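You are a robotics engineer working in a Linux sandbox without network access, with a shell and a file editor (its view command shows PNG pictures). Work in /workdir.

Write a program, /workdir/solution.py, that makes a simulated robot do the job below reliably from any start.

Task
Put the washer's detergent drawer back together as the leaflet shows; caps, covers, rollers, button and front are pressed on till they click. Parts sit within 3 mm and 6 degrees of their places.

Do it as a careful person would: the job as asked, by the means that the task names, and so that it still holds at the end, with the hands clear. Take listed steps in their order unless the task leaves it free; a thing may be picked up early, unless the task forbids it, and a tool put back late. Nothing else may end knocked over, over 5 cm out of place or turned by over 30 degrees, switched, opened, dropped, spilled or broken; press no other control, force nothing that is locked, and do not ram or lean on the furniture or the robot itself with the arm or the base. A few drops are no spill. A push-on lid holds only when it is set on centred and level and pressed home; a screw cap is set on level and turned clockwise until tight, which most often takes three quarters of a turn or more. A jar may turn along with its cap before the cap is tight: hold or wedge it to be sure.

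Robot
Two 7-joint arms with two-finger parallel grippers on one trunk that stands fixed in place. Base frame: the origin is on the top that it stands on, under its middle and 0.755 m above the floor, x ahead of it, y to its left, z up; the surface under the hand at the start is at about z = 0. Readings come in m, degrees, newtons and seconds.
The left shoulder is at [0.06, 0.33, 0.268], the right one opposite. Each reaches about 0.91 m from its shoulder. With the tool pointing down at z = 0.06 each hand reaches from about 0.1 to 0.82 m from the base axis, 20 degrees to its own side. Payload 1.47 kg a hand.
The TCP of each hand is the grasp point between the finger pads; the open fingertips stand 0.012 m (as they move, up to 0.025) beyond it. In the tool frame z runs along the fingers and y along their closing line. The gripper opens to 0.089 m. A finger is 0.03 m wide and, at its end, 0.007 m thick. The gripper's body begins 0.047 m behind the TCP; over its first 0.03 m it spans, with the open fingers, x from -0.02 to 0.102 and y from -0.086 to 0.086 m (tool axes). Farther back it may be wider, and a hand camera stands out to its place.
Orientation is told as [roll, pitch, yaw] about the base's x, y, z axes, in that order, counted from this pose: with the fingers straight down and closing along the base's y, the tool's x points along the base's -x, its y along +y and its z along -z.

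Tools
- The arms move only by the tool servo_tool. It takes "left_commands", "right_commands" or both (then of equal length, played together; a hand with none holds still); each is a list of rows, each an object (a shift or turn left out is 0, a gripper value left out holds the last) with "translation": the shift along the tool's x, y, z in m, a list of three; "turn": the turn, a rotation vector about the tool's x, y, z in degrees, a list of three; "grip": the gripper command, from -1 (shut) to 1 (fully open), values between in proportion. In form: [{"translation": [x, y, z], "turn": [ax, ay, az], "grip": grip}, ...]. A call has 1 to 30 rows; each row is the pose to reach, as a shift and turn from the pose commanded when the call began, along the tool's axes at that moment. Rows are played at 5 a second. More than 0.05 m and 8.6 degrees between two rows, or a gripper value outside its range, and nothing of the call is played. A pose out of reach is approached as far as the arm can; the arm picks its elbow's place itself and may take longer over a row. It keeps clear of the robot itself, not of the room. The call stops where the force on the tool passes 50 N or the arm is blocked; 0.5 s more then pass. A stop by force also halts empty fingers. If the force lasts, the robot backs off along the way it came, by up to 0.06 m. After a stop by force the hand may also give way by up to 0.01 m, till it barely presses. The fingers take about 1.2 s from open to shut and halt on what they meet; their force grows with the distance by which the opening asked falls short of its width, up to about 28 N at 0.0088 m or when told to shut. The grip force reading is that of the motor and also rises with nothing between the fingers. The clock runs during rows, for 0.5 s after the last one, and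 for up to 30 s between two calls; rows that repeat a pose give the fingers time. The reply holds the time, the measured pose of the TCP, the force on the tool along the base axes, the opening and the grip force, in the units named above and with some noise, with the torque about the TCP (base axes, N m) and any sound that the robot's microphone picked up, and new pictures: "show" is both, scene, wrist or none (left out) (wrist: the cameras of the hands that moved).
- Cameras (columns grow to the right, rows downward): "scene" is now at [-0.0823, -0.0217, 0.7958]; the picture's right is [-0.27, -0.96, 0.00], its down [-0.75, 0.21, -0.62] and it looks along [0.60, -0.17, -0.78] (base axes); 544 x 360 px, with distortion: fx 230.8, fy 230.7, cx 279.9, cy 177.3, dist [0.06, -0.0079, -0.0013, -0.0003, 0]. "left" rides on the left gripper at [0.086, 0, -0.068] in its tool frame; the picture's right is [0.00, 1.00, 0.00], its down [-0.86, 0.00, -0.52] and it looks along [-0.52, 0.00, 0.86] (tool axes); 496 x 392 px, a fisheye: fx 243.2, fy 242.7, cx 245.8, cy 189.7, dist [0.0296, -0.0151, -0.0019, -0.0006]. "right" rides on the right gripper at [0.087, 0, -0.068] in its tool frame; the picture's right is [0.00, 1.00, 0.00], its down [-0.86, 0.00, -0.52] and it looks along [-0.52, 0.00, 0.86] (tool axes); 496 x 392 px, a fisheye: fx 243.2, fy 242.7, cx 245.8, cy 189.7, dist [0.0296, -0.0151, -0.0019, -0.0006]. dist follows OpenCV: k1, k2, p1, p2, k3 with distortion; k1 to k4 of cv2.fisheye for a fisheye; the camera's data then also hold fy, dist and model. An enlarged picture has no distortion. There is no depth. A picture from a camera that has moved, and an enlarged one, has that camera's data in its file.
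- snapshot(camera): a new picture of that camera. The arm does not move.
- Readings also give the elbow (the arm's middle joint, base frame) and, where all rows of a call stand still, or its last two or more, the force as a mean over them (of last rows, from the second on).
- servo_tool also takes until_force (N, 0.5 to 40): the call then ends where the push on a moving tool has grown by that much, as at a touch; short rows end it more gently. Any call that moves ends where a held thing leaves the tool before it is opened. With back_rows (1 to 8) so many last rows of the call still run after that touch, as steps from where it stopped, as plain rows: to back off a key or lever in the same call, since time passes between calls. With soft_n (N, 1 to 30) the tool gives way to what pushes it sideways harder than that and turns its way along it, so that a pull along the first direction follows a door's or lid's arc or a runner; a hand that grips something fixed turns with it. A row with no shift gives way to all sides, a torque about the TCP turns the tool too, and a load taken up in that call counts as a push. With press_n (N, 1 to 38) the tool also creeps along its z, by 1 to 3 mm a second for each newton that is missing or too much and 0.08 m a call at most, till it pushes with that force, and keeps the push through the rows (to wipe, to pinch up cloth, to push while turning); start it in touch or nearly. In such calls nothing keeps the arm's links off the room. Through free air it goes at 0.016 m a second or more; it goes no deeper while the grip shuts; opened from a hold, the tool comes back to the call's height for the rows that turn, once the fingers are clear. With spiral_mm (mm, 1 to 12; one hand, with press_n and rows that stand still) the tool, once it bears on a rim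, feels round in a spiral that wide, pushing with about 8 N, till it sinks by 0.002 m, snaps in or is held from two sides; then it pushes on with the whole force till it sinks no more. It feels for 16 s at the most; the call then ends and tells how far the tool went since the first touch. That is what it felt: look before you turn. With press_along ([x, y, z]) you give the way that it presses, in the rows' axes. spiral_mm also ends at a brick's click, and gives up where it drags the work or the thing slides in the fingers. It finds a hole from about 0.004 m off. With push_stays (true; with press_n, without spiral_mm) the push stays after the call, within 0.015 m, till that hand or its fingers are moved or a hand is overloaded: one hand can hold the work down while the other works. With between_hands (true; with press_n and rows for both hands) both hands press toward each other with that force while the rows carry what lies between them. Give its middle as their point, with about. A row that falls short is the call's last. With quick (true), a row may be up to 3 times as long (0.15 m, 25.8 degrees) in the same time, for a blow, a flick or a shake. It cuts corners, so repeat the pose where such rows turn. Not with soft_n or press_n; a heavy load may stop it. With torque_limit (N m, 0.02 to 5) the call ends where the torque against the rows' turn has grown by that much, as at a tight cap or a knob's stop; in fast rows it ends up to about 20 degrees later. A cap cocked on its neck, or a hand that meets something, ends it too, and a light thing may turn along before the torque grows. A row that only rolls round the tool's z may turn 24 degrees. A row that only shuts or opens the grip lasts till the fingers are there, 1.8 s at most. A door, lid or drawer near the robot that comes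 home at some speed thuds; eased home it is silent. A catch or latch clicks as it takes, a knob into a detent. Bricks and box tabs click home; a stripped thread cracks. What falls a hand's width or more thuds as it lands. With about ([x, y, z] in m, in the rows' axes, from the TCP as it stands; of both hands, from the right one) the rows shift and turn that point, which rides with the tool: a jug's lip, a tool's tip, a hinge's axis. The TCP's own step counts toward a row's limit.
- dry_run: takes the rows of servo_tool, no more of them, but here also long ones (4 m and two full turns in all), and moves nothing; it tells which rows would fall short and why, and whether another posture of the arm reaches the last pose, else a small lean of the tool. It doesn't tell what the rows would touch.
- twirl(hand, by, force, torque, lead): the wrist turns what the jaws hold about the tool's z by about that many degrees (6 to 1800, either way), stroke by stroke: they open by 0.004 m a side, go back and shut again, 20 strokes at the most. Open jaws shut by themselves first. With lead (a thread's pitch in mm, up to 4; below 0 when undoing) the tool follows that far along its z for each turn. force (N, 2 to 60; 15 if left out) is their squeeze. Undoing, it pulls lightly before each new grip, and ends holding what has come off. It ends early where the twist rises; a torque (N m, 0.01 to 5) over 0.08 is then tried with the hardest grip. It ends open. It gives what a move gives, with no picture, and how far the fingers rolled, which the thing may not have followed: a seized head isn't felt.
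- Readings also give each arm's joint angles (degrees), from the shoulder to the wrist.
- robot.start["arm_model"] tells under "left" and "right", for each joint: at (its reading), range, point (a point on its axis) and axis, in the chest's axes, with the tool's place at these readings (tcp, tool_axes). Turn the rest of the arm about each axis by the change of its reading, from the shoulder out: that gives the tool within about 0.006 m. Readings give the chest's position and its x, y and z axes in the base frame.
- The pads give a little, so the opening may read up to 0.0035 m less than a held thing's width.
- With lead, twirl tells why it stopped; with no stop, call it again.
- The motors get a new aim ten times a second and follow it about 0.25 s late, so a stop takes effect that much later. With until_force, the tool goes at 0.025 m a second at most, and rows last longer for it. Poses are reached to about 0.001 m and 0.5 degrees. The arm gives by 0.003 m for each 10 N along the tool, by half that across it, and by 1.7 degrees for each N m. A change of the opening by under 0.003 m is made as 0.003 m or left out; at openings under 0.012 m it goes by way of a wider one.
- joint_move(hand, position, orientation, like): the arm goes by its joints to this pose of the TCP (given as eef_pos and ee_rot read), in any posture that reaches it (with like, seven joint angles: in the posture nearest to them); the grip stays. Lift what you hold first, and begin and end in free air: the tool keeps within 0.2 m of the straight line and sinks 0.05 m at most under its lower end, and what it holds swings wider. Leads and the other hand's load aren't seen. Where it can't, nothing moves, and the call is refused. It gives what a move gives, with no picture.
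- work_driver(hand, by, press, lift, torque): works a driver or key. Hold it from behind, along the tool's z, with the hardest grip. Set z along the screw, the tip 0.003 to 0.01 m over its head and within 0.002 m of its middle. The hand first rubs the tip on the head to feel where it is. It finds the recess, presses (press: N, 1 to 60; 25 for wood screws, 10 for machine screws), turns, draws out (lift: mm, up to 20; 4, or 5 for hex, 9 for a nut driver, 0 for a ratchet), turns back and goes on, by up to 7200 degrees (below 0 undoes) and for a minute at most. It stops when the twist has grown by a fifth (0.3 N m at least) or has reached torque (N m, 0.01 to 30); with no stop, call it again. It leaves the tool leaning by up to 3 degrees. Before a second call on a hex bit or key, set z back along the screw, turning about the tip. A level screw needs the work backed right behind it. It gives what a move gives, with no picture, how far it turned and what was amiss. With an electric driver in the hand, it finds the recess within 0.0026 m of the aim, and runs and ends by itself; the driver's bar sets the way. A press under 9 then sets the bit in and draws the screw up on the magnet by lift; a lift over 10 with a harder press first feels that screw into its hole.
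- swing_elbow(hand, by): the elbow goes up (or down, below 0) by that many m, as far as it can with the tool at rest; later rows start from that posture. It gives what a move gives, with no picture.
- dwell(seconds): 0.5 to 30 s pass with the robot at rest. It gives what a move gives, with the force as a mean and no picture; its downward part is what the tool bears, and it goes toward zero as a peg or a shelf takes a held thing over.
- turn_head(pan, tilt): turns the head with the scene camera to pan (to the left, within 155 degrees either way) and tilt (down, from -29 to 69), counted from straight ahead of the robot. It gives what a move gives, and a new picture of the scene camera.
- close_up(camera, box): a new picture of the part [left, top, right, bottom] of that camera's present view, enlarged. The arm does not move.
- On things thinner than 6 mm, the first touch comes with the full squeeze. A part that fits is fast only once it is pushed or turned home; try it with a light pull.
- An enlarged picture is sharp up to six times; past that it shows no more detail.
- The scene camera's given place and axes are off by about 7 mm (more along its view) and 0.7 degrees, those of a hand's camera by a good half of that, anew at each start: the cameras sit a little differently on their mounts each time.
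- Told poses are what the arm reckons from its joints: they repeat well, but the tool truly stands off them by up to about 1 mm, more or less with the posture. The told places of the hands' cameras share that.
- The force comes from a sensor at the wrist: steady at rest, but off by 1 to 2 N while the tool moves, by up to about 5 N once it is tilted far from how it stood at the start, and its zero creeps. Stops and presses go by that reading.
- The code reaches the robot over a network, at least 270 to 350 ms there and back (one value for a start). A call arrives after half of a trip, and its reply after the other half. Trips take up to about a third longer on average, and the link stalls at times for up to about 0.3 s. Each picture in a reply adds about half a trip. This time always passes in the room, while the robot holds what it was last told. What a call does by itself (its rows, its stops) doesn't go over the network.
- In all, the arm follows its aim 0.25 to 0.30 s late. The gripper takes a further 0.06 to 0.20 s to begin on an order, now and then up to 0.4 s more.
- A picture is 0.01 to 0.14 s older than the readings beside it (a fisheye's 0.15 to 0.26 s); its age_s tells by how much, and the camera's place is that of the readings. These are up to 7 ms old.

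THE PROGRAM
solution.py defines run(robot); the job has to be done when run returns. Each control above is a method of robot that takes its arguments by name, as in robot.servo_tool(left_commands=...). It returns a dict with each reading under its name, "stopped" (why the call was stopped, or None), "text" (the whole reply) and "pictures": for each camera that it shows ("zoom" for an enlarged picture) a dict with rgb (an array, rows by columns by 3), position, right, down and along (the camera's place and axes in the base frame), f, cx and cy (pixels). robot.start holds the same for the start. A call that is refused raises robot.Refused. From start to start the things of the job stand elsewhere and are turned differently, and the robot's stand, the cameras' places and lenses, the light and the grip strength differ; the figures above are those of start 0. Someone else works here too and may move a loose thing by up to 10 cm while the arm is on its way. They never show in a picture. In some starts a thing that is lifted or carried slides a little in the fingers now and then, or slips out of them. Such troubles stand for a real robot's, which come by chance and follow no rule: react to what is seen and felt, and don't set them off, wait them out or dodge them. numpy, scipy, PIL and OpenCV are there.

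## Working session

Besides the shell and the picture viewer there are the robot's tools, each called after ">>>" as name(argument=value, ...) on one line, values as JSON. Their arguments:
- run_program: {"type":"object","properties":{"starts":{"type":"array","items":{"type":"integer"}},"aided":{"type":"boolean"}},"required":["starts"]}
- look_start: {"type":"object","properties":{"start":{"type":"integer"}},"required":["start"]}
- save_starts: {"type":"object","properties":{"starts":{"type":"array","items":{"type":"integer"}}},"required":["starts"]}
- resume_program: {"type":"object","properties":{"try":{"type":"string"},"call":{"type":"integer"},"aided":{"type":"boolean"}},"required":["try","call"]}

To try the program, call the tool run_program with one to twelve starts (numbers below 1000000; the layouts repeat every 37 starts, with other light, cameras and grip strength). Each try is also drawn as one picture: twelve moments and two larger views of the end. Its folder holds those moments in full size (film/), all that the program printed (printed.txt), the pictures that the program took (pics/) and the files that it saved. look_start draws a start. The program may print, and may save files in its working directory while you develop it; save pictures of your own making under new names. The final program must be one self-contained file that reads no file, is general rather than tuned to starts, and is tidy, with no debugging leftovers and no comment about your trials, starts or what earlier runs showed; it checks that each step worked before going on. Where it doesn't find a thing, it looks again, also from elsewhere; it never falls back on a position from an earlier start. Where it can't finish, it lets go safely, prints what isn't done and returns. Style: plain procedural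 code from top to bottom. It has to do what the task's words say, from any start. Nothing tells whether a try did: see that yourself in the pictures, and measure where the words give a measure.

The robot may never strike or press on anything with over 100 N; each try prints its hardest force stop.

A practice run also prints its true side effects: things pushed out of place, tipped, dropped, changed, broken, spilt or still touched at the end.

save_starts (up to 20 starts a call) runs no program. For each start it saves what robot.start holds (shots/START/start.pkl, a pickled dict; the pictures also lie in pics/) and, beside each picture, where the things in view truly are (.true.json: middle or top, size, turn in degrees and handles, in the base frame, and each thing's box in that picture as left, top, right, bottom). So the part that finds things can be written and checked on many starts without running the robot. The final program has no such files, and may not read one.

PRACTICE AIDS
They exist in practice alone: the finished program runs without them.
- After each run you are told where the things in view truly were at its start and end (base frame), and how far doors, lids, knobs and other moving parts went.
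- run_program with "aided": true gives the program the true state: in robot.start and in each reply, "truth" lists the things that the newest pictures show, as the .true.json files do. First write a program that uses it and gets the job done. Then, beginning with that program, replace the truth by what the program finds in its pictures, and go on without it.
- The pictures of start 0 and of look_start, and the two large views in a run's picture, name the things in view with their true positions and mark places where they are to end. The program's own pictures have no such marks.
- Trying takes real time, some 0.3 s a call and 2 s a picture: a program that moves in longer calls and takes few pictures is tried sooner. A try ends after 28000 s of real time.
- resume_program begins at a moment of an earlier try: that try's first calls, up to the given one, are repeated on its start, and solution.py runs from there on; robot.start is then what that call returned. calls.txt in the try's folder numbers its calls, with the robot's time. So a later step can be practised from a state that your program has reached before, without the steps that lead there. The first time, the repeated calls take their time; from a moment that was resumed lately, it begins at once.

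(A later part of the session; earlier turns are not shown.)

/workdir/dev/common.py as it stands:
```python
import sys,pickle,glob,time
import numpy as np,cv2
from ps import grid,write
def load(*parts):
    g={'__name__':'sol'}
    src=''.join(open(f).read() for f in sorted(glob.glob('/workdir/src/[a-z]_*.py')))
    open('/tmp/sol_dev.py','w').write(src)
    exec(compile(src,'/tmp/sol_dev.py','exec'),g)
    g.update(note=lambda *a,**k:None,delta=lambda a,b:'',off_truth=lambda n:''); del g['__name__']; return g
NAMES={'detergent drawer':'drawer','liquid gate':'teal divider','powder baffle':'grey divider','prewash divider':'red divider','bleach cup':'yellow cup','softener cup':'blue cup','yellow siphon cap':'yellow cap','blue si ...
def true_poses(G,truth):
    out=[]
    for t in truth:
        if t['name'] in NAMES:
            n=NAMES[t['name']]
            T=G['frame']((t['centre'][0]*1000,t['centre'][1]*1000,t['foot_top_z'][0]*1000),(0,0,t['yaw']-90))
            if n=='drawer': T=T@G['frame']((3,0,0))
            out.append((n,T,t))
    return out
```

```bash
cd /workdir; cat src/c_vision.py
```

```text
# ---------------------------------------------------------------------------------- seeing

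# Ranges of hue, saturation and value.
COLOURS = {
    "blue": ((193, 245), (0.12, 2), (0.06, 2)), "yellow": ((37, 78), (0.27, 2), (0.12, 2)),
    "orange": ((19, 40), (0.33, 2), (0.33, 2)), "red": ((-20, 16), (0.42, 2), (0.12, 2)),
    "teal": ((147, 196), (0.27, 2), (0.1, 2)), "grey": ((-99, 399), (-1, 0.26), (0.17, 0.8)),
    "black": ((-99, 399), (-1, 0.3), (-1, 0.47)), "white": ((-99, 399), (-1, 0.24), (0.27, 2)),
    "green": ((95, 150), (0.2, 2), (0.08, 2))}
LEVEL = np.array([1, 1, 0, 0, 0, 1])


def eye_pose(view):
    return view["told"] @ lenses[view["camera"]]["correction"]


def project(view, points):
    seen = carry(inv(eye_pose(view)), points)
    return view["centre"] + view["f"] * seen[..., :2] / np.maximum(seen[..., 2:], 1)


def rays(view, pixels):
    return np.c_[(pixels - view["centre"]) / view["f"], np.ones(len(pixels))] @ eye_pose(view)[:3, :3].T


def pixel_size(view, point):
    return carry(inv(eye_pose(view)), point)[..., 2] / view["f"]


def in_picture(view, pixels, border=6):
    return ((pixels > border) & (pixels < np.array(view["rgb"].shape[1::-1]) - 1 - border)).all(-1)


def values_at(picture, pixels):
    columns, rows = np.round(pixels).astype(int).clip(0, np.array(picture.shape[1::-1]) - 1).T
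    return picture[rows, columns]


def smooth(view):
    if "smooth" not in view:
        view["smooth"] = cv2.GaussianBlur(view["rgb"].astype(np.float32), (0, 0), 0.9)
    return view["smooth"]


def likeness(view, colour):
    """For each pixel: 1 if it has this colour, 0.5 if it may have it in shade or glare, else 0."""
    if colour not in view:
        picture = smooth(view) / np.float32(255 * lenses[view["camera"]]["white"])
        hue, saturation, value = cv2.split(cv2.cvtColor(picture, cv2.COLOR_RGB2HSV))
        beyond = np.array([np.maximum(low - channel, channel - high) / soft for channel, (low, high), soft
                           in zip(((hue + 60) % 360 - 60, saturation, value), COLOURS[colour], (6, 0.1, 0.1))])
        view[colour] = sum(np.clip(give - beyond, 0, 1).prod(0) for give in (0.5, 1.8)) / 2
    return view[colour]


def edge_distances(view):
    """For each of eight directions, how many pixels it is to the next edge that faces that way."""
    if "edges" not in view:
        gx, gy = (cv2.Sobel(smooth(view), cv2.CV_32F, 1 - i, i, scale=1 / 4) for i in (0, 1))
        xx, xy, yy = (cv2.GaussianBlur((a * b).sum(2), (0, 0), 0.8) for a, b in ((gx, gx), (gx, gy), (gy, gy)))
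        strength, angle = np.hypot(xx - yy, 2 * xy) ** 0.5, np.arctan2(2 * xy, xx - yy) / 2
        rows, columns = np.indices(strength.shape, dtype=np.float32)
        ridge = (strength > max(5, 2.5 * np.median(strength))) & (view["unknown"] > 0)
        for side in (-1, 1):
            ridge &= strength >= cv2.remap(strength, columns + side * np.cos(angle), rows + side * np.sin(angle), cv2.INTER_LINEAR)
        view["edges"] = np.array([cv2.distanceTransform(
            1 - (ridge & (np.cos(2 * (angle - way * np.pi / 8)) > 0.7)).astype(np.uint8), cv2.DIST_L2, 3) for way in range(8)])
    return view["edges"]


def in_sight(view, points, others):
    """Which points lie in the picture, hidden neither by the robot nor by the other things."""
    eye = eye_pose(view)[:3, 3]
    seen = in_picture(view, project(view, points))
    points = points + 1.5 * unit(eye - points)      # what a point rests on doesn't hide it
    for shape, pose in view["robot"] + list(others):
        back = inv(pose)
        if not inside(shape, carry(back, eye[None]))[0]:
            seen[seen] = ~screened(shape, carry(back, points[seen]), carry(back, eye))
    return seen


def outline(shape, pose, view, others=(), most=700):
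    """The shape's visible edge points (in its own frame), their pixels and the edges' normals in the picture."""
    eye = carry(inv(pose), eye_pose(view)[:3, 3])
    points, along = [shape["points"]], [shape["along"]]
    for x, y, r0, _, z0, z1 in shape["drums"][shape["drums"][:, 2] == shape["drums"][:, 3]]:
        toward = np.degrees(np.arctan2(eye[1] - y, eye[0] - x))
        half = np.degrees(np.arccos(min(1, r0 / (1e-6 + np.hypot(eye[0] - x, eye[1] - y)))))
        for side in (-1, 1):
            points.append(np.array([[x, y, z] for z in steps(z0, z1, shape["step"])]) + r0 * bearing(toward + side * half))
            along.append(np.tile(Z, (len(points[-1]), 1)))
    points, along = np.vstack(points), np.vstack(along)
    keep = np.flatnonzero(in_picture(view, project(view, carry(pose, points)))
                          & (norm(np.cross(along, unit(points - eye)), axis=1) > 0.25))
    keep = keep[::1 + len(keep) // (2 * most)]
    keep = keep[~screened(shape, points[keep], eye)]
    keep = keep[in_sight(view, carry(pose, points[keep]), others)]
    pixels = project(view, carry(pose, points[keep]))
    run = unit(project(view, carry(pose, points[keep] + 0.3 * along[keep])) - pixels)
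    return points[keep], pixels, run[:, ::-1] * [-1, 1]


def without(view, known):
    """The view with the edges of the known things struck out, so that nothing else is matched to them."""
    unknown = np.ones_like(view["unknown"])
    for i, (shape, pose) in enumerate(known):
        points, pixels, _ = outline(shape, pose, view, known[:i] + known[i + 1:], len(shape["points"]))
        for pixel, size in zip(np.round(pixels).astype(int).tolist(), pixel_size(view, carry(pose, points))):
            cv2.circle(unknown, pixel, max(2, round(1.3 / size)), 0, -1)
        if shape is LEAFLET:    # the parts are printed on it
            eye, sights = eye_pose(view)[:3, 3], rays(view, np.indices(unknown.shape).reshape(2, -1)[::-1].T)
            unknown[screened(shape, carry(inv(pose), eye + 900 * sights), carry(inv(pose), eye), -5).reshape(unknown.shape)] = 0
    return dict({key: value for key, value in view.items() if key != "edges"}, unknown=unknown)


def probes(shape, pose, view, others=(), most=130):
    """Edge points with their directions, and points just inside and just outside the shape's image."""
    points, _, normals = outline(shape, pose, view, others, most)
    eye, points = eye_pose(view), carry(pose, points)
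    ways = np.arctan2(normals[:, 1], normals[:, 0])
    across = normals @ eye[:3, :2].T
    size = pixel_size(view, carry(pose, shape["middle"]))
    beside = []
    for gap, wanted in (max(1.2, 1.2 * size), True), (max(2.5, 3 * size), False):
        both = np.vstack([points + gap * across, points - gap * across])
        far = carry(inv(pose), 3 * both - 2 * eye[:3, 3])
        beside.append(both[screened(shape, far, carry(inv(pose), eye[:3, 3]), 0) == wanted])
    inner, outer = beside[0][::2], beside[1]
    return points, ways, inner, outer[in_sight(view, outer, others)]


def agreement(view, colour, probe, motions, tolerance):
    """How well edges and colour bear out the probes after each of these motions."""
    points, ways, inner, outer = probe
    if min(len(points), len(inner)) < 6:
        return np.zeros(len(motions))
    to_eye = (inv(eye_pose(view)) @ motions)[:, :3].astype(np.float32)
    seen = to_eye[:, :, :3] @ np.vstack([points, inner, outer]).T.astype(np.float32) + to_eye[:, :, 3:]
    scale = view["f"] / np.maximum(seen[:, 2], 1)
    height, width = view["rgb"].shape[:2]
    columns = (seen[:, 0] * scale + (view["centre"][0] + 0.5)).clip(0, width - 1).astype(np.int32)
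    rows = (seen[:, 1] * scale + (view["centre"][1] + 0.5)).clip(0, height - 1).astype(np.int32)
    count, turn = len(points), to_eye[:, :2, :3] @ eye_pose(view)[:3, :2]
    roll = np.arctan2(turn[:, 1, :1] - turn[:, 0, 1:], turn[:, 0, :1] + turn[:, 1, 1:])
    ways = ((ways + roll) * (8 / np.pi) + 16.5).astype(np.int32) & 7
    reach = max(1.5, tolerance / pixel_size(view, points.mean(0)))
    on_edge = 1 - (np.minimum(1, edge_distances(view)[ways, rows[:, :count], columns[:, :count]] / reach) ** 2).mean(1)
    like = likeness(view, colour)[rows[:, count:], columns[:, count:]]
    return on_edge + 0.6 * like[:, :len(inner)].mean(1) - 0.4 * like[:, len(inner):].sum(1) / max(1, len(outer))


def nudged(basis, twists):
    """The motions that shift and turn by these twists along and about the axes of the basis."""
    return basis @ frame(twists[..., :3], twists[..., 3:]) @ inv(basis)


def hunt(shape, colour, pose, views, slack, basis=None, others=(), tries=700):
    """The pose near the given one that agrees best with the views; slack says how far each of six motions may go."""
    basis = frame(carry(pose, shape["middle"])) if basis is None else basis
    dice, slack = np.random.default_rng(0), np.asarray(slack, float)
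    marks = [probes(shape, pose, view, others) for view in views]
    sway = max(slack[:3].max(), np.radians(slack[3:].max()) * shape["radius"] / 2)
    twists = np.zeros((1, 6))
    for scale in 1, 0.4, 0.16, 0.07:
        twists = np.vstack([twists, twists[dice.integers(len(twists), size=tries)] + scale * slack * dice.normal(size=(tries, 6))])
        motions = nudged(basis, twists)
        score = np.mean([agreement(view, colour, probe, motions, 0.7 * scale * sway) for view, probe in zip(views, marks)], 0)
        score -= 0.01 * ((twists / np.maximum(slack, 1e-6)) ** 2).sum(1)
        twists = twists[np.argsort(-score)[:12]]
    return nudged(basis, twists[0]) @ pose


def match(shape, pose, view, others, reach):
    """For each visible edge point, the picture's edge within reach (pixels): points, pixels, normals and weights."""
    points, pixels, normals = outline(shape, pose, view, others)
    if not len(points):
        return points, pixels, normals, np.zeros(0)
    offsets = np.arange(-reach - 1.5, reach + 1.6, 0.5)
    profile = 0
    for aside in -3, -1.5, 0, 1.5, 3:
        spots = ((pixels + aside * normals[:, ::-1] * [1, -1])[:, None] + offsets[:, None] * normals[:, None]).astype(np.float32)
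        profile = profile + cv2.remap(smooth(view), spots[..., 0], spots[..., 1], cv2.INTER_LINEAR, borderMode=cv2.BORDER_REPLICATE) / 5
    slope = norm(profile[:, 4:] - profile[:, :-4], axis=2)
    offsets = offsets[3:-3]
    peaks = np.where((slope[:, 1:-1] > slope[:, :-2]) & (slope[:, 1:-1] >= slope[:, 2:]), slope[:, 1:-1], 0)
    best, each = (peaks * np.exp(-1.4 * (offsets / reach) ** 2)).argmax(1), np.arange(len(points))
    before, top, after = (slope[each, best + i] for i in range(3))
    found = offsets[best] + np.clip(0.25 * (before - after) / np.minimum(before - 2 * top + after, -1e-6), -0.25, 0.25)
    pixels = pixels + found[:, None] * normals
    return points, pixels, normals, np.clip((peaks[each, best] - 4) / 10, 0, 1) * values_at(view["unknown"], pixels)


def solve(pose, views, matches, slack, basis, scatter, lens_slack=np.zeros(6)):
    """The twist of the thing, and of the camera on its mount, that lays the edge points best on their matches."""
    slack = np.r_[slack, lens_slack]
    free, twist = slack > 0, np.zeros(12)
    for _ in range(5):
        normal, pull = np.diag(1 / slack[free] ** 2), -twist[free] / slack[free] ** 2
        for view, (points, pixels, normals, weights) in zip(views, matches):
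            to_eye = inv(eye_pose(view) @ frame(twist[6:9], twist[9:]))
            seen = carry(to_eye @ nudged(basis, twist[:6]) @ pose, points)
            flat, axes = seen[:, :2] / seen[:, 2:], to_eye @ basis
            miss = ((pixels - view["centre"] - view["f"] * flat) * normals).sum(1)
            slope = view["f"] / seen[:, 2:] * np.c_[normals, -(normals * flat).sum(1)]
            change = np.c_[slope @ axes[:3, :3], np.radians(np.cross(seen - axes[:3, 3], slope) @ axes[:3, :3]),
                           -slope, -np.radians(np.cross(seen, slope))][:, free]
            weights = weights / (1 + (miss / scatter) ** 2) * min(1, 150 / max(1, len(miss)))
            normal, pull = normal + change.T @ (weights[:, None] * change), pull + change.T @ (weights * miss)
        twist[free] += np.linalg.solve(normal, pull)
    return twist


def refine(shape, pose, views, slack, basis=None, others=()):
    """Draws the pose onto the edges in the views."""
    basis = frame(carry(pose, shape["middle"])) if basis is None else basis
    fitted = pose
    for reach in 1.5, 0.9, 0.6:
        pixels = [max(2 + reach, reach / pixel_size(view, carry(pose, shape["middle"]))) for view in views]
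        matches = [match(shape, fitted, view, others, within) for view, within in zip(views, pixels)]
        fitted = nudged(basis, solve(pose, views, matches, slack, basis, np.mean(pixels) / 4)[:6]) @ pose
    return fitted


def support(shape, colour, pose, views, others=()):
    """From 0 to 1, the share of the shape's visible edges that the views show, lessened where its colour is missing."""
    shares, counts = [], []
    for view in views:
        near = max(1, 0.5 / pixel_size(view, carry(pose, shape["middle"])))
        points, pixels, _, weights = match(shape, pose, view, others, 2.5 * near)
        inner = probes(shape, pose, view, others)[2]
        if min(len(points), len(inner)) >= 12:
            miss = norm(pixels - project(view, carry(pose, points)), axis=1)
            coloured = values_at(likeness(view, colour), project(view, inner)).mean()
            shares.append(np.mean(np.minimum(1, 2 * weights) * (miss < near)) * min(1, coloured / 0.72))
            counts.append(len(points))
    return float(np.average(shares, weights=counts)) if shares else 0.0


def fit(shape, colour, pose, views, slack, basis=None, others=()):
    """The best pose near the given one, and its support."""
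    pose = refine(shape, hunt(shape, colour, pose, views, slack, basis, others), views, slack, basis, others)
    return pose, support(shape, colour, pose, views, others)


def patches(view, colour, radius, grid):
    """Lines of sight, about grid mm apart, through each patch of the colour that is large enough for this radius."""
    ahead = rays(view, np.array([view["rgb"].shape[1::-1]]) / 2)[0]
    size = eye_pose(view)[2, 3] / max(0.3, -ahead[2]) / view["f"]
    stride = max(1, int(grid / size))
    mask = cv2.morphologyEx((likeness(view, colour) > 0.7).astype(np.uint8), cv2.MORPH_OPEN, np.ones((2, 2)))
    _, labels, stats, _ = cv2.connectedComponentsWithStats(cv2.dilate(mask, np.ones((stride + 2, stride + 2))))
    for label in 1 + np.argsort(-stats[1:, cv2.CC_STAT_AREA])[:14]:
        if stats[label, cv2.CC_STAT_AREA] * size ** 2 > 0.12 * radius ** 2:
            sights = rays(view, stride * np.argwhere(labels[::stride, ::stride] == label)[:, ::-1])
            yield sights[sights[:, 2] < -0.2]


def candidates(shape, colour, view, heights, attitudes, rolls, others, within, most):
    """Poses at which the shape may lie, with its middle at one of the heights and in the circle (point, radius) within.
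    attitudes(sight) lists the ways it may be turned; each is also rolled about the line of sight by the rolls."""
    grid, eye, found = np.clip(shape["radius"] / 9, 2.5, 7), eye_pose(view)[:3, 3], []
    for sights in patches(view, colour, shape["radius"], grid):
        for height in heights:
            spots = eye + sights * ((height - eye[2]) / sights[:, 2:])
            spots = spots[norm((spots - within[0])[:, :2], axis=1) < within[1]]
            spots = spots[in_sight(view, spots, others)]
            if len(spots) < 3:
                continue
            spots = spots[::1 + len(spots) * len(rolls) // 8000]
            centre = spots[norm(spots - spots.mean(0), axis=1).argmin()]
            sight = unit(centre - eye)
            motions = (frame(spots)[:, None] @ frame(turn=np.outer(rolls, sight)) @ frame(-centre)).reshape(-1, 4, 4)
            for attitude in attitudes(sight):
                pose = frame(centre) @ attitude @ frame(-shape["middle"])
                score = agreement(view, colour, probes(shape, pose, view, most=70), motions, 1.3 * grid)
                found += [(score[i], motions[i] @ pose) for i in np.argsort(-score)[:3]]
    chosen = []
    for _, pose in sorted(found, key=lambda entry: -entry[0]):
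        if len(chosen) < most and all(apart(shape, pose, other) > 3 * grid for other in chosen):
            chosen.append(pose)
    return chosen


def apart(shape, pose, other):
    """How far the shape's skin at most lies from where it is in the other pose."""
    points = shape["skin"][::1 + len(shape["skin"]) // 40]
    return norm(carry(pose, points) - carry(other, points), axis=1).max()
```

```bash
cd /workdir; cat src/d_things.py; cat dev/t_rec.py dev/t_rec2.py dev/t_rec3.py; ls dev/recs
```

```text
# ---------------------------------------------------------------------------------- the things

things = {}     # by name: shape, colour, pose (None while unknown) and, for parts, how they are fitted
held = {}       # the part in the hand: its name, its hold (the tool's pose in its frame) and the opening


def thing(shape, colour, repeat):
    """repeat: the turn about its z after which it looks the same (0 if it is round)."""
    return {"shape": shape, "colour": colour, "repeat": repeat, "pose": None, "host": None, "fitted": False}


def part(shape, colour, repeat, host, seat, entry, grip, pinches, rests, heel=0, gape=None):
    """seat: its place on its host. entry: the height over the seat at which it meets the host.
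    grip: how it is held for fitting: fingertips' place, yaw and width.
    pinches: where else it can be held: an axis to close along and the box between the pads.
    rests: how it can be set down: its upward axis, the turns it still needs then, and how far it may tilt.
    heel: half its length, if it goes in one end first. gape: the fingers' opening for pressing it, if it has to click."""
    return dict(thing(shape, colour, repeat), host=host, seat=frame(seat), entry=entry, grip=grip, pinches=pinches,
                rests=rests, heel=heel, gape=gape, clicked=False, missed=[])


def divider(shape, colour, x, y):
    half = shape["boxes"][0, 1, 1]
    pinches = [(0, box(-1.5, 1.5, -12.8, 12.8, 38, 60)), (1, box(-1.5, 1.5, -12.8, 12.8, 40, 60)),
               (0, box(-1.5, 1.5, -half, half, 4, 38)), (1, box(-1.5, 1.5, -half, half, 4, 38)), (2, box(-1.5, 1.5, -12.8, 12.8, 0, 60))]
    return part(shape, colour, 180, "drawer", (x, y, 4), 38, ((0, 0, 41), 90, 3), pinches, [(X, 1, 80), (-X, 1, 80)])


def cup(colour, y):
    body = box(-50, 50, -21.4, 21.4, 0, 52)
    rests = [(Z, 0, 20), (X, 1, 6), (-X, 1, 6), (Y, 2, 20), (-Y, 2, 20), (-Z, 2, 20)]
    return part(CUP, colour, 360, "drawer", (46, y, 4), 38, ((0, 0, 40.5), 0, 42.8), [(1, body), (2, body)], rests, heel=50)


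def cap(colour):
    pinches = [(1, box(-1.5, 1.5, -9, 9, 2, 60)), (2, box(-6, 6, -6, 6, 0, 62))]
    return part(CAP, colour, 0, colour + " cup", (-28, 0, 8), 34, ((0, 0, 46), 0, 18), pinches, [(Z, 0, 1), (X, 1, 6), (-X, 1, 6)], gape=0)


def cover(colour):
    plate, tab = box(-28, 28, -21.5, 21.5, 7, 9.5), box(-15, 15, -2, 2, 9.5, 26)
    pinches = [(0, plate), (1, plate), (0, tab), (1, tab), (2, box(-15, 15, -2, 2, 0, 26))]
    rests = [(Z, 0, 55)] + [(axis, 1, 45) for axis in (X, -X, Y, -Y)] + [(-Z, 2, 45)]
    return part(COVER, colour, 180, colour + " cup", (22, 0, 45), 7, ((0, 0, 11), 0, 4), pinches, rests, heel=25, gape=0)


def button():
    pinches = [(1, box(-1.5, 1.5, -15, 15, 17.6, 26.7)), (1, box(-1.5, 1.5, -11, 11, 0, 17)), (2, box(-8, 8, -8, 8, 0, 28))]
    rests = [(Z, 0, 15), (X, 1, 15), (-X, 1, 15), (-Z, 2, 15)]
    return part(BUTTON, "orange", 0, "drawer", (-65, 53, 34), 13, ((0, 0, 13), 0, 30), pinches, rests, gape=0)


def roller(y):
    pinches = [(1, box(-1.5, 1.5, -12, 12, 0, 14)), (2, box(-8, 8, -8, 8, 0, 14))]
    rests = [(Z, 0, 30), (-Z, 0, 30), (X, 1, 3), (-X, 1, 3)]
    return part(ROLLER, "black", 0, "drawer", (-116, y, 24), 15, ((0, 0, 1.5), 0, 24), pinches, rests, gape=11)


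def front():
    body = box(-11, 11, -88, 88, 0, 70)
    rests = [(Z, 0, 1), (Y, 1, 1), (-Y, 1, 1), (X, 2, 20), (-X, 2, 20), (-Z, 2, 1)]
    return part(FRONT, "white", 360, "drawer", (112, 0, 5), 29, ((0, 0, 46), 90, 22), [(0, body), (2, body)], rests, gape=0)


def parts_in_order():
    """The parts, in the leaflet's order."""
    return {"red divider": divider(NARROW_DIVIDER, "red", -55, -53), "grey divider": divider(WIDE_DIVIDER, "grey", -70, 0),
            "teal divider": divider(WIDE_DIVIDER, "teal", 20, 0), "blue cup": cup("blue", 53), "yellow cup": cup("yellow", -53),
            "blue cap": cap("blue"), "yellow cap": cap("yellow"), "blue cover": cover("blue"), "yellow cover": cover("yellow"),
            "button": button(), "left roller": roller(59), "right roller": roller(-59), "front": front()}


def others(*names):
    """Shapes and poses of all known things but the named ones."""
    return [(one["shape"], one["pose"]) for name, one in things.items() if name not in names and one["pose"] is not None]


def riders(name):
    """The parts that have been fitted to this thing, and to those."""
    return [rider for other, one in things.items() if one["host"] == name and one["fitted"] for rider in [other] + riders(other)]


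def set_pose(name, pose):
    """Notes where the thing is now; what is fitted to it goes along."""
    for rider in riders(name):
        things[rider]["pose"] = pose @ inv(things[name]["pose"]) @ things[rider]["pose"]
    things[name]["pose"] = pose


def centre(name):
    return carry(things[name]["pose"], things[name]["shape"]["middle"])


def seat(name):
    return things[things[name]["host"]]["pose"] @ things[name]["seat"]


def at_seat(name):
    """Whether the part is where it belongs, but for the last press."""
    one = things[name]
    error = inv(seat(name)) @ one["pose"]
    repeat = one["repeat"] or 1
    return (norm(carry(error, one["shape"]["middle"]) - one["shape"]["middle"]) < (2.5 if one["gape"] is None else 4)
            and tilt_of(error) < 5 and abs((yaw_of(error) + repeat / 2) % repeat - repeat / 2) < 5)


def floor_at(point):
    """The height of the table, or of the tray's or drawer's floor, under the point."""
    for shape, pose in others():
        if (shape is TRAY or shape is DRAWER) and (np.abs(carry(inv(pose), point)[:2]) < shape["boxes"][0, 1, :2]).all():
            return shape["boxes"][0, 1, 2]
    return 0


def floor_gap(shape, pose):
    """How far the shape's lowest point is over the floor."""
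    low = min(carry(pose, shape["skin"]), key=lambda point: point[2])
    return low[2] - min(floor_at(low), floor_at(carry(pose, shape["middle"])))


def settled(name, pose):
    """The pose without what is noise or makes no difference: flat where it is nearly flat, and a round part's y level."""
    one = things[name]
    shape, middle = one["shape"], carry(pose, one["shape"]["middle"])
    if shape is ROLLER and tilt_of(pose) > 90:
        pose = pose @ about(shape["middle"], frame(turn=180 * X))
    if not one["repeat"] and 3.5 < tilt_of(pose) < 176.5:
        pose = pose @ spin(np.degrees(np.arctan2(pose[2, 1], pose[2, 0])))
    upward = max(np.vstack([pose[:3, :3].T, -pose[:3, :3].T]), key=lambda axis: axis[2])
    if angle_between(upward, Z) < 3.5:
        pose = about(middle, aligning(upward, Z)) @ pose
    gap = floor_gap(shape, pose)
    return raised(pose, -gap) if gap < 2.5 else pose


def obstacles(*names):
    """Points on all known things but the named ones, floors left out."""
    points = np.vstack([np.zeros((0, 3))] + [carry(pose, shape["skin"]) for shape, pose in others(*names)])
    return points[points[:, 2] > 5.6]


def clearance(pose, width, points, hand=HAND):
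    """The gap between the hand and wrist at this tool pose and the nearest of the points, 20 at the most."""
    gap = norm(points - wrist(hand, pose), axis=1).min(initial=85) - 65
    points, boxes = carry(inv(pose), points), np.array(hand_boxes(width))
    points = points[(points[:, 2] < 45) & (np.abs(points[:, 1]) < 110) & (np.abs(points[:, 0] - 30) < 92)][:, None]
    return np.maximum(boxes[:, 0] - points, points - boxes[:, 1]).max(2).min(initial=gap)


def lowest(pose, width):
    """The height of the hand's lowest point at this tool pose, with a margin for all but the fingers."""
    heights = (np.array(hand_boxes(width)) * pose[2, :3]).min(1).sum(1)
    return pose[2, 3] + min(heights[:3].min() - 6, heights[3:].min())


# ---------------------------------------------------------------------------------- travelling


def leaflet_gap(pose, elbow):
    """How near the arm's middle line comes to the leaflet at this tool pose, with the elbow at this place."""
    if things["leaflet"]["pose"] is None:
        return np.inf
    arm = np.linspace([SHOULDER[HAND], wrist(HAND, pose)], [elbow, elbow], 10).reshape(-1, 3)
    arm, (low, high) = carry(inv(things["leaflet"]["pose"]), arm), LEAFLET["boxes"][0]
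    return norm(arm - arm.clip(low, high), axis=1).min()


def reaches(pose):
    """Whether the working hand can take this pose, with the arm clear of the leaflet."""
    return (200 < norm(wrist(HAND, pose) - SHOULDER[HAND]) < 632 and 30 < stance(HAND, pose)[6] - outward(HAND, pose[:3, 3]) < 330
            and leaflet_gap(pose, raised_elbow(HAND, pose)) > 45)


def overhead(*poses):
    """The height of the TCP at which the hand, and what it holds, passes over all parts in each of these poses."""
    top = max([75] + [carry(pose, shape["skin"])[:, 2].max() for shape, pose in others("leaflet", held.get("name"))])
    bottoms = [lowest(pose, 40) - pose[2, 3] for pose in poses]
    if held:
        bottoms += [carry(pose @ inv(held["hold"]), things[held["name"]]["shape"]["skin"])[:, 2].min() - pose[2, 3] for pose in poses]
    return top + 13 - min(bottoms)


def aloft(pose, height=None):
    """The pose, raised to this height if it is lower; without one, so far that it is over all parts."""
    return raised(pose, max(0, (height or overhead(pose)) - pose[2, 3]))


def go(*goals, **options):
    """Moves the working hand and keeps track of what it holds. Returns whether it touched something."""
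    try:
        touched = move(HAND, *goals, **options)
    finally:
        if held:
            things[held["name"]]["pose"] = tool(HAND) @ inv(held["hold"])
    if held and opening(HAND) < held["width"] - 1.5:
        raise RuntimeError("it has slipped out of the fingers")
    return touched


def travel(goal, width=None):
    """Goes up till it is over all parts and clear of the leaflet, across, and down to the goal."""
    here, way = aims[HAND], [goal]
    droop = 1000 * np.array(link[HAND + "_elbow"]) - raised_elbow(HAND, here)
    if norm(droop) > 60 and leaflet_gap(goal, raised_elbow(HAND, goal) + droop) < 65:
        ask("swing_elbow", hand=HAND, by=0.3)
        note("SWUNG", droop.round(), (1000 * np.array(link[HAND + "_elbow"]) - raised_elbow(HAND, here)).round(), delta(here, tool(HAND)), link["text"][-200:].replace("\n", " "))
    if norm(here[:2, 3] - goal[:2, 3]) + norm(turn_of(inv(here) @ goal)) > 12:
        across, around = route(HAND, here, way), obstacles(held.get("name"))
        height = overhead(here, *across)
        while height < 330 and any(clearance(aloft(pose, height), FULL_WIDTH, around) < 6 for pose in across):
            height += 25
            note("HIGHER", round(height), stance(HAND, goal).round())
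        way = [aloft(here, height)] * int(here[2, 3] < height - 1) + [aloft(goal, height)] * int(goal[2, 3] < height - 1) + way
    go(*way, width=width, pace=24 if held else 42)
    missed = offset(goal, tool(HAND))
    trim_aim(HAND)
    if missed > 8:
        raise RuntimeError("the arm has fallen short")
from st import *
def cases(pat='*'):
    for p in sorted(glob.glob(f'recs/{pat}.pkl')):
        for f in pickle.load(open(p,'rb')):
            restore(f); fix(f['views']); f['run']=p[5:-4]
            c=[t for t in f['truth'].values() if NAMES.get(t['name'])==f['name'].replace('left ','').replace('right ','')]
            f['true']=min((np.array(t['centre'])*1000 for t in c),key=lambda c:norm(c-f['within'][0]),default=None)
            yield f
def err(f,pose):
    return -1 if pose is None or f['true'] is None else round(float(norm(carry(pose,things[f['name']]['shape']['middle'])-f['true'])),1)
if __name__=='__main__':
  for f in cases():
    print(f['run'],f['call'],f['name'],round(f['seen'],2),'err',err(f,f['pose']),'true at',None if f['true'] is None else (carry(inv(things['drawer']['pose']),f['true']).round(),round(norm((f['true']-f['within'][0])[:2]))))
from t_rec import *
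for f in cases(sys.argv[1]):
    if len(sys.argv)>2 and sys.argv[2] not in f['name']: continue
    t0=time.time(); pose,seen=recognise(f['name'],f['views'],f['within'],f['sure'])
    print(f['run'],f['call'],f['name'],'was',round(f['seen'],2),err(f,f['pose']),'now',round(seen,2),err(f,pose),round(time.time()-t0),flush=True)
from t_rec import *
ims=[]
for f in cases(sys.argv[1]):
    if f['call'] in map(int,sys.argv[2:]):
        n=f['name']; sh=things[n]['shape']; ar=others(n)
        rest=[without(v,ar) for v in f['views']]
        print(f['call'],carry(inv(things['drawer']['pose']),carry(f['pose'],sh['middle'])).round(),round(tilt_of(f['pose'])),[(round(support(sh,'grey',f['pose'],[v],ar),2),round(support(sh,'grey',f['pose'],[r],ar),2),len(outline(sh,f['pose'],v,ar)[0]),len(outline(sh,f['pose'],v)[0])) for v,r in zip(f['views'],rest)])
        ims.append(np.hstack([drawm(v,sh,f['pose'],ar,330) for v in f['views']]+[np.zeros((330,330,3),np.uint8)]*(3-len(f['views']))))
cv2.imwrite('a.png',np.vstack(ims)[...,::-1])
027_start17.pkl
027_start4.pkl
030_start13.pkl
030_start19.pkl
030_start25.pkl
030_start4.pkl
032_start12.pkl
034_start21.pkl
034_start8.pkl
035_start19.pkl
035_start29.pkl
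035_start34.pkl
```

```bash
cd /workdir/dev; cat st.py x_log.py x_chaos.py; python3 t_rec.py '035*' | grep -E "cover|front"; nproc
```

```text
from common import *
G=load();globals().update(G)
def restore(f):
    things.clear(); things.update(parts_in_order(),drawer=thing(DRAWER,'white',360))
    for n,q in f['poses'].items():
        if n not in things: things[n]=thing(TRAY if 'tray' in n else LEAFLET if 'leaf' in n else HOLDER,'green',180)
        things[n]['pose']=q; things[n]['fitted']=f.get('fitted',{}).get(n,False)
    for k,l in f['lenses'].items(): lenses[k]=l
def grabbed(run,func):
    for f in pickle.load(open(f'/tmp/grab/{run}_{func}.pkl','rb')):
        restore(f); fix(f['args']); yield f
def fix(a):
    if isinstance(a,dict) and 'rgb' in a: a.setdefault('unknown',np.ones(a['rgb'].shape[:2],np.uint8))
    elif isinstance(a,(list,tuple)):
        for x in a: fix(x)
    return a
def drawn(view,shape,pose,around=()):
    im=view['rgb'].copy()
    for u in outline(shape,pose,view,around)[1].round().astype(int): im[u[1],u[0]]=(255,0,255)
    return im
def drawm(v,shape,p,around,size=380):
    im=cv2.resize(v['rgb'],None,fx=3,fy=3,interpolation=cv2.INTER_CUBIC); im=np.clip(im*1.6,0,255).astype(np.uint8)
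    near=max(1,0.5/pixel_size(v,carry(p,shape['middle'])))
    pts,pix,nor,w=match(shape,p,v,around,2.5*near); u=project(v,carry(p,pts)); ok=np.minimum(1,2*w)*(norm(pix-u,axis=1)<near)
    for a,o,ww in zip(u,ok,w): cv2.circle(im,tuple((a*3+1).round().astype(int)),2,(0,255,0) if o>0.5 else (255,0,0) if ww>0.25 else (255,255,0),-1)
    if not len(u): return cv2.resize(im,(size,size))
    c=((u.min(0)+u.max(0))/2*3).astype(int); h=int(np.ptp(u,axis=0).max()*1.7+20); im=cv2.copyMakeBorder(im,h,h,h,h,0); return cv2.resize(im[c[1]:c[1]+2*h,c[0]:c[0]+2*h],(size,size),interpolation=cv2.INTER_AREA)


# ---- development only
import pickle as _pickle, re as _re, traceback as _tb
_LOG=open('log.txt','w'); _N=[0]; _CALLS=[]
_NAMES={'detergent drawer':'drawer','liquid gate':'teal divider','powder baffle':'grey divider','prewash divider':'red divider','bleach cup':'yellow cup','softener cup':'blue cup','yellow siphon cap':'yellow cap','blue siphon cap':'blue cap','yellow cup cover':'yellow cover','blue cup cover':'blue cover','guide roller':'roller','release button':'button','drawer front panel':'front','detergent drawer leaflet':'stand'}
_TRUTH={}
def delta(a,b):
    d=inv(a)@b; return '['+' '.join('%.1f'%v for v in np.r_[d[:3,3],turn_of(d)])+']'
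def off_truth(name):
    c=[t for k,t in _TRUTH.items() if _NAMES.get(t['name'])==name.replace('left ','').replace('right ','')]
    if not c or things[name]['pose'] is None: return '?'
    t=min(c,key=lambda t:norm(np.array(t['centre'])*1000-centre(name)))
    return 'off %s yaw %.1f tilt %s'%((centre(name)-np.array(t['centre'])*1000).round(1).tolist(),(yaw_of(things[name]['pose'])-t['yaw']+180)%180-90,t['tilt'])
def note(*a,reply=None,draw=None,hand='right'):
    s=' '.join(str(round(float(x),2) if isinstance(x,float) else x) for x in a).replace('np.float64','')
    if reply is not None:
        extra=[l for l in reply['text'].split('\n') if not _re.match(r'(time_s|left[_ ]|right[_ ]|chest |head pan)',l)]
        s+=' F%s w%.1f/%.1f '%(reply.get(hand+'_contact_force'),1000*reply['left_width'],1000*reply['right_width'])+' '.join(e.replace('the force on the tool changed by as much as was asked; the commanded pose now lies on the row\'s line, as far along as the tool got','UF') for e in extra)
    if draw is not None:
        v,names=draw; im=v['rgb'].copy()
        for k,n in enumerate(names):
            if things[n]['pose'] is not None:
                for u in outline(things[n]['shape'],things[n]['pose'],v,others(n))[1].round().astype(int): im[u[1],u[0]]=((255,0,255),(0,255,255))[k%2]
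        _N[0]+=1; cv2.imwrite('d%03d.png'%_N[0],im[...,::-1]); s+=' <d%d>'%_N[0]
    _LOG.write('%d %.0f %s\n'%(len(_CALLS),link['time_s'],s)); _LOG.flush()
_ask=ask
def ask(name,**k):
    try: r=_ask(name,**k)
    except Exception as e:
        _CALLS.append((name,k,e.args)); raise
    _CALLS.append((name,k,r))
    for t in r.get('truth') or []:
        key=t['name']
        if key=='guide roller': key+=str(sum(1 for u in r['truth'][:r['truth'].index(t)] if u['name']==key))
        _TRUTH[key]=t
    if r.get('stopped') and 'as much as was asked' not in str(r['stopped']): _LOG.write('%d STOP %s\n'%(len(_CALLS),r['stopped']))
    for l in r['text'].split('\n'):
        if _re.search('sound|heard|short',l): _LOG.write('%d TEXT %s\n'%(len(_CALLS),l[:200]))
    return r
_run=run
def run(robot):
    try: _run(robot)
    except Exception:
        _LOG.write(_tb.format_exc()); raise
    finally:
        _LOG.flush(); _pickle.dump((dict(robot.start),_CALLS,_FITS),open('calls.pkl','wb'))
_FITS=[]
_refit=refit
def refit(name,views,slack,basis=None):
    pose,seen=_refit(name,views,slack,basis)
    if name!='drawer' and 'lenses' in globals():
        _FITS.append(dict(call=len(_CALLS),name=name,pose=pose,seen=seen,held=bool(held),views=[{k:v[k] for k in('rgb','f','centre','told','camera','robot')} for v in views],
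          lenses={c:{k:l[k].copy() for k in('correction','white')} for c,l in lenses.items()},poses={n:t['pose'] for n,t in things.items()}))
    return pose,seen
_RECS=[]
_recognise=recognise
def recognise(name,views,within,sure):
    state=dict(call=len(_CALLS),name=name,within=within,sure=sure,views=[{k:v[k] for k in('rgb','f','centre','told','camera','robot')} for v in views],
          lenses={c:{k:l[k].copy() for k in('correction','white','place')} for c,l in lenses.items()},poses={n:t['pose'] for n,t in things.items()},fitted={n:t['fitted'] for n,t in things.items()})
    pose,seen=_recognise(name,views,within,sure)
    if sure>0.8:
        _RECS.append(dict(state,pose=pose,seen=seen,truth=dict(_TRUTH))); _pickle.dump(_RECS,open('recs.pkl','wb'))
    return pose,seen

_ask2=ask; _dice=[None]; _DROPS={}
def ask(name,**k):
    if _dice[0] is None: _dice[0]=np.random.default_rng(int(abs(link['right_eef_pos'][1])*1e5)+_SEED)
    rows=k.get('right_commands') or []
    if name=='servo_tool' and held and len(rows)>=6 and 'until_force' not in k and _DROPS.get(held['name'],0)<1 and _dice[0].random()<_P:
        i=int(_dice[0].integers(1,len(rows)-2)); rows=[dict(r) for r in rows[:i+3]]
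        rows[i]['grip']=grip_value(min(88,held['width']+8)); _DROPS[held['name']]=1
        _ask2(name,right_commands=rows); note('CHAOS',held['name'],i,tool(HAND)[:3,3].round())
        r=_ask2(name,right_commands=[{'grip':grip_value(max(0,held['width']-5))}]*3)
        r=dict(r,stopped='chaos drop'); link.update(r); return r
    return _ask2(name,**k)
_SEED=4; _P=0.22
027_start17 336 blue cover 0.77 err 0.8 true at (array([ 52., 265.,  19.]), 2)
027_start17 575 front 0.21 err 810.0 true at (array([ 216.,  198., -744.]), 224)
027_start17 590 front 0.19 err 815.5 true at (array([ 216.,  198., -744.]), 199)
027_start17 597 front 0.2 err 815.1 true at (array([ 216.,  198., -744.]), 162)
027_start17 603 front 0.31 err 787.7 true at (array([ 216.,  198., -744.]), 129)
027_start17 609 front 0.3 err 791.9 true at (array([ 216.,  198., -744.]), 127)
027_start17 611 front 0.26 err 800.5 true at (array([ 216.,  198., -744.]), 175)
027_start17 613 front 0.14 err 817.4 true at (array([ 216.,  198., -744.]), 76)
027_start17 624 front 0.0 err 818.3 true at (array([ 216.,  198., -744.]), 474)
027_start17 630 front 0.21 err 920.7 true at (array([ 216.,  198., -744.]), 527)
027_start17 637 front 0.3 err 813.5 true at (array([ 216.,  198., -744.]), 416)
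034_start21 586 front 0.23 err 823.7 true at (array([ 267., -184., -745.]), 242)
034_start21 605 front 0.53 err 821.9 true at (array([ 267., -184., -745.]), 420)
034_start21 609 front 0.36 err 819.6 true at (array([ 267., -184., -745.]), 387)
034_start21 624 front 0.55 err 815.2 true at (array([ 268., -184., -745.]), 238)
034_start21 639 front 0.2 err 814.9 true at (array([ 268., -182., -745.]), 280)
034_start21 649 front 0.34 err 785.6 true at (array([ 268., -182., -745.]), 228)
034_start21 655 front 0.18 err 815.7 true at (array([ 268., -182., -745.]), 173)
034_start21 674 front 0.87 err 823.5 true at (array([ 268., -182., -745.]), 236)
034_start21 689 front 0.33 err 819.1 true at (array([ 269., -184., -744.]), 244)
034_start21 700 front 0.29 err 792.6 true at (array([ 269., -184., -744.]), 147)
034_start21 712 front 0.25 err 820.0 true at (array([ 269., -184., -744.]), 387)
034_start21 724 front 0.04 err 823.4 true at (array([ 269., -184., -744.]), 147)
034_start21 730 front 0 err -1 true at (array([ 269., -184., -744.]), 265)
034_start21 744 front 0.29 err 809.4 true at (array([ 269., -184., -744.]), 187)
034_start21 750 front 0.48 err 888.7 true at (array([ 269., -184., -744.]), 439)
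034_start21 760 front 0.34 err 907.5 true at (array([ 268., -183., -745.]), 421)
034_start21 764 front 0.69 err 878.0 true at (array([ 268., -183., -745.]), 406)
034_start21 783 front 0.42 err 819.3 true at (array([ 268., -184., -745.]), 297)
034_start21 790 front 0.29 err 815.5 true at (array([ 268., -184., -745.]), 257)
034_start21 801 front 0.79 err 825.6 true at (array([ 268., -184., -745.]), 205)
034_start21 817 front 0.34 err 818.6 true at (array([ 268., -185., -744.]), 244)
034_start21 840 front 0.28 err 825.7 true at (array([ 268., -185., -744.]), 269)
034_start21 850 front 0.25 err 794.2 true at (array([ 268., -185., -744.]), 110)
034_start21 856 front 0.23 err 823.6 true at (array([ 268., -185., -744.]), 233)
034_start21 862 front 0.29 err 892.4 true at (array([ 268., -185., -744.]), 439)
034_start21 864 front 0.52 err 873.7 true at (array([ 268., -185., -744.]), 362)
034_start21 874 front 0.35 err 861.6 true at (array([ 268., -185., -744.]), 354)
034_start21 884 front 0.4 err 820.2 true at (array([ 268., -185., -744.]), 387)
034_start21 895 front 0.39 err 820.0 true at (array([ 268., -185., -744.]), 130)
034_start21 906 front 0.41 err 820.6 true at (array([ 268., -185., -744.]), 118)
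034_start21 922 front 0.36 err 818.3 true at (array([ 268., -184., -744.]), 243)
034_start21 933 front 0.34 err 818.7 true at (array([ 268., -184., -744.]), 196)
034_start21 944 front 0.29 err 815.8 true at (array([ 268., -184., -744.]), 257)
034_start21 960 front 0.56 err 822.3 true at (array([ 268., -184., -744.]), 150)
034_start21 975 front 0.32 err 818.0 true at (array([ 268., -185., -744.]), 240)
034_start21 986 front 0.27 err 826.9 true at (array([ 268., -185., -744.]), 190)
034_start21 992 front 0.37 err 816.5 true at (array([ 268., -185., -744.]), 288)
034_start21 1003 front 0.25 err 820.9 true at (array([ 268., -185., -744.]), 231)
034_start8 550 yellow cover 0.67 err 0.5 true at (array([ 86., 177.,  19.]), 8)
035_start19 233 blue cover 0.71 err 1.2 true at (array([ 44., 109.,  11.]), 39)
035_start19 257 blue cover 0.76 err 1.0 true at (array([-20., 221.,  18.]), 34)
035_start19 312 yellow cover 0.59 err 179.8 true at (array([109., 115.,  11.]), 111)
035_start19 328 yellow cover 0.55 err 180.0 true at (array([109., 115.,  11.]), 173)
035_start19 344 yellow cover 0.58 err 179.9 true at (array([109., 115.,  11.]), 173)
035_start19 360 yellow cover 0.54 err 179.7 true at (array([109., 114.,  11.]), 173)
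035_start19 376 yellow cover 0.55 err 180.0 true at (array([109., 115.,  11.]), 173)
035_start19 392 yellow cover 0.51 err 179.9 true at (array([109., 115.,  11.]), 173)
035_start19 408 yellow cover 0.54 err 179.6 true at (array([109., 115.,  11.]), 173)
035_start19 424 yellow cover 0.5 err 179.9 true at (array([109., 115.,  11.]), 173)
035_start19 440 yellow cover 0.56 err 179.8 true at (array([109., 114.,  11.]), 173)
035_start19 456 yellow cover 0.56 err 180.1 true at (array([109., 115.,  11.]), 173)
035_start19 472 yellow cover 0.54 err 179.9 true at (array([109., 115.,  11.]), 173)
035_start29 484 yellow cover 0.59 err 270.0 true at (array([  9., 209.,  24.]), 203)
035_start29 500 yellow cover 0.49 err 270.5 true at (array([  9., 209.,  24.]), 267)
035_start29 511 yellow cover 0.49 err 270.0 true at (array([  9., 209.,  24.]), 276)
035_start29 522 yellow cover 0.79 err 0.9 true at (array([  9., 209.,  24.]), 1)
035_start34 411 blue cover 0.61 err 130.5 true at (array([ 54., 178.,  24.]), 58)
035_start34 426 blue cover 0.5 err 130.9 true at (array([ 54., 178.,  24.]), 125)
035_start34 441 blue cover 0.51 err 130.8 true at (array([ 54., 178.,  24.]), 126)
035_start34 456 blue cover 0.5 err 131.0 true at (array([ 54., 178.,  24.]), 126)
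035_start34 471 blue cover 0.53 err 130.9 true at (array([ 54., 178.,  24.]), 126)
035_start34 486 blue cover 0.49 err 130.7 true at (array([ 54., 178.,  24.]), 126)
035_start34 497 blue cover 0.69 err 1.4 true at (array([ 54., 178.,  24.]), 2)
035_start34 552 yellow cover 0.78 err 1.5 true at (array([ 43., 223.,  18.]), 4)
035_start34 719 front 0.83 err 2.9 true at (array([ 130., -135.,   16.]), 100)
035_start34 743 front 0.63 err 1.1 true at (array([  64., -124.,   88.]), 2)
035_start34 767 front 0.7 err 1.9 true at (array([  10., -247.,   93.]), 1)
035_start34 791 front 0.81 err 1.5 true at (array([  12., -280.,   40.]), 1)
035_start34 903 front 0.76 err 1.8 true at (array([-18., 263.,  41.]), 1)
035_start34 927 front 0.66 err 0.9 true at (array([-15., 262.,  93.]), 2)
035_start34 1040 front 0.75 err 1.3 true at (array([ 11., 286.,  39.]), 2)
035_start34 1066 front 0.6 err 1.8 true at (array([-53., 243.,  92.]), 2)
2
```

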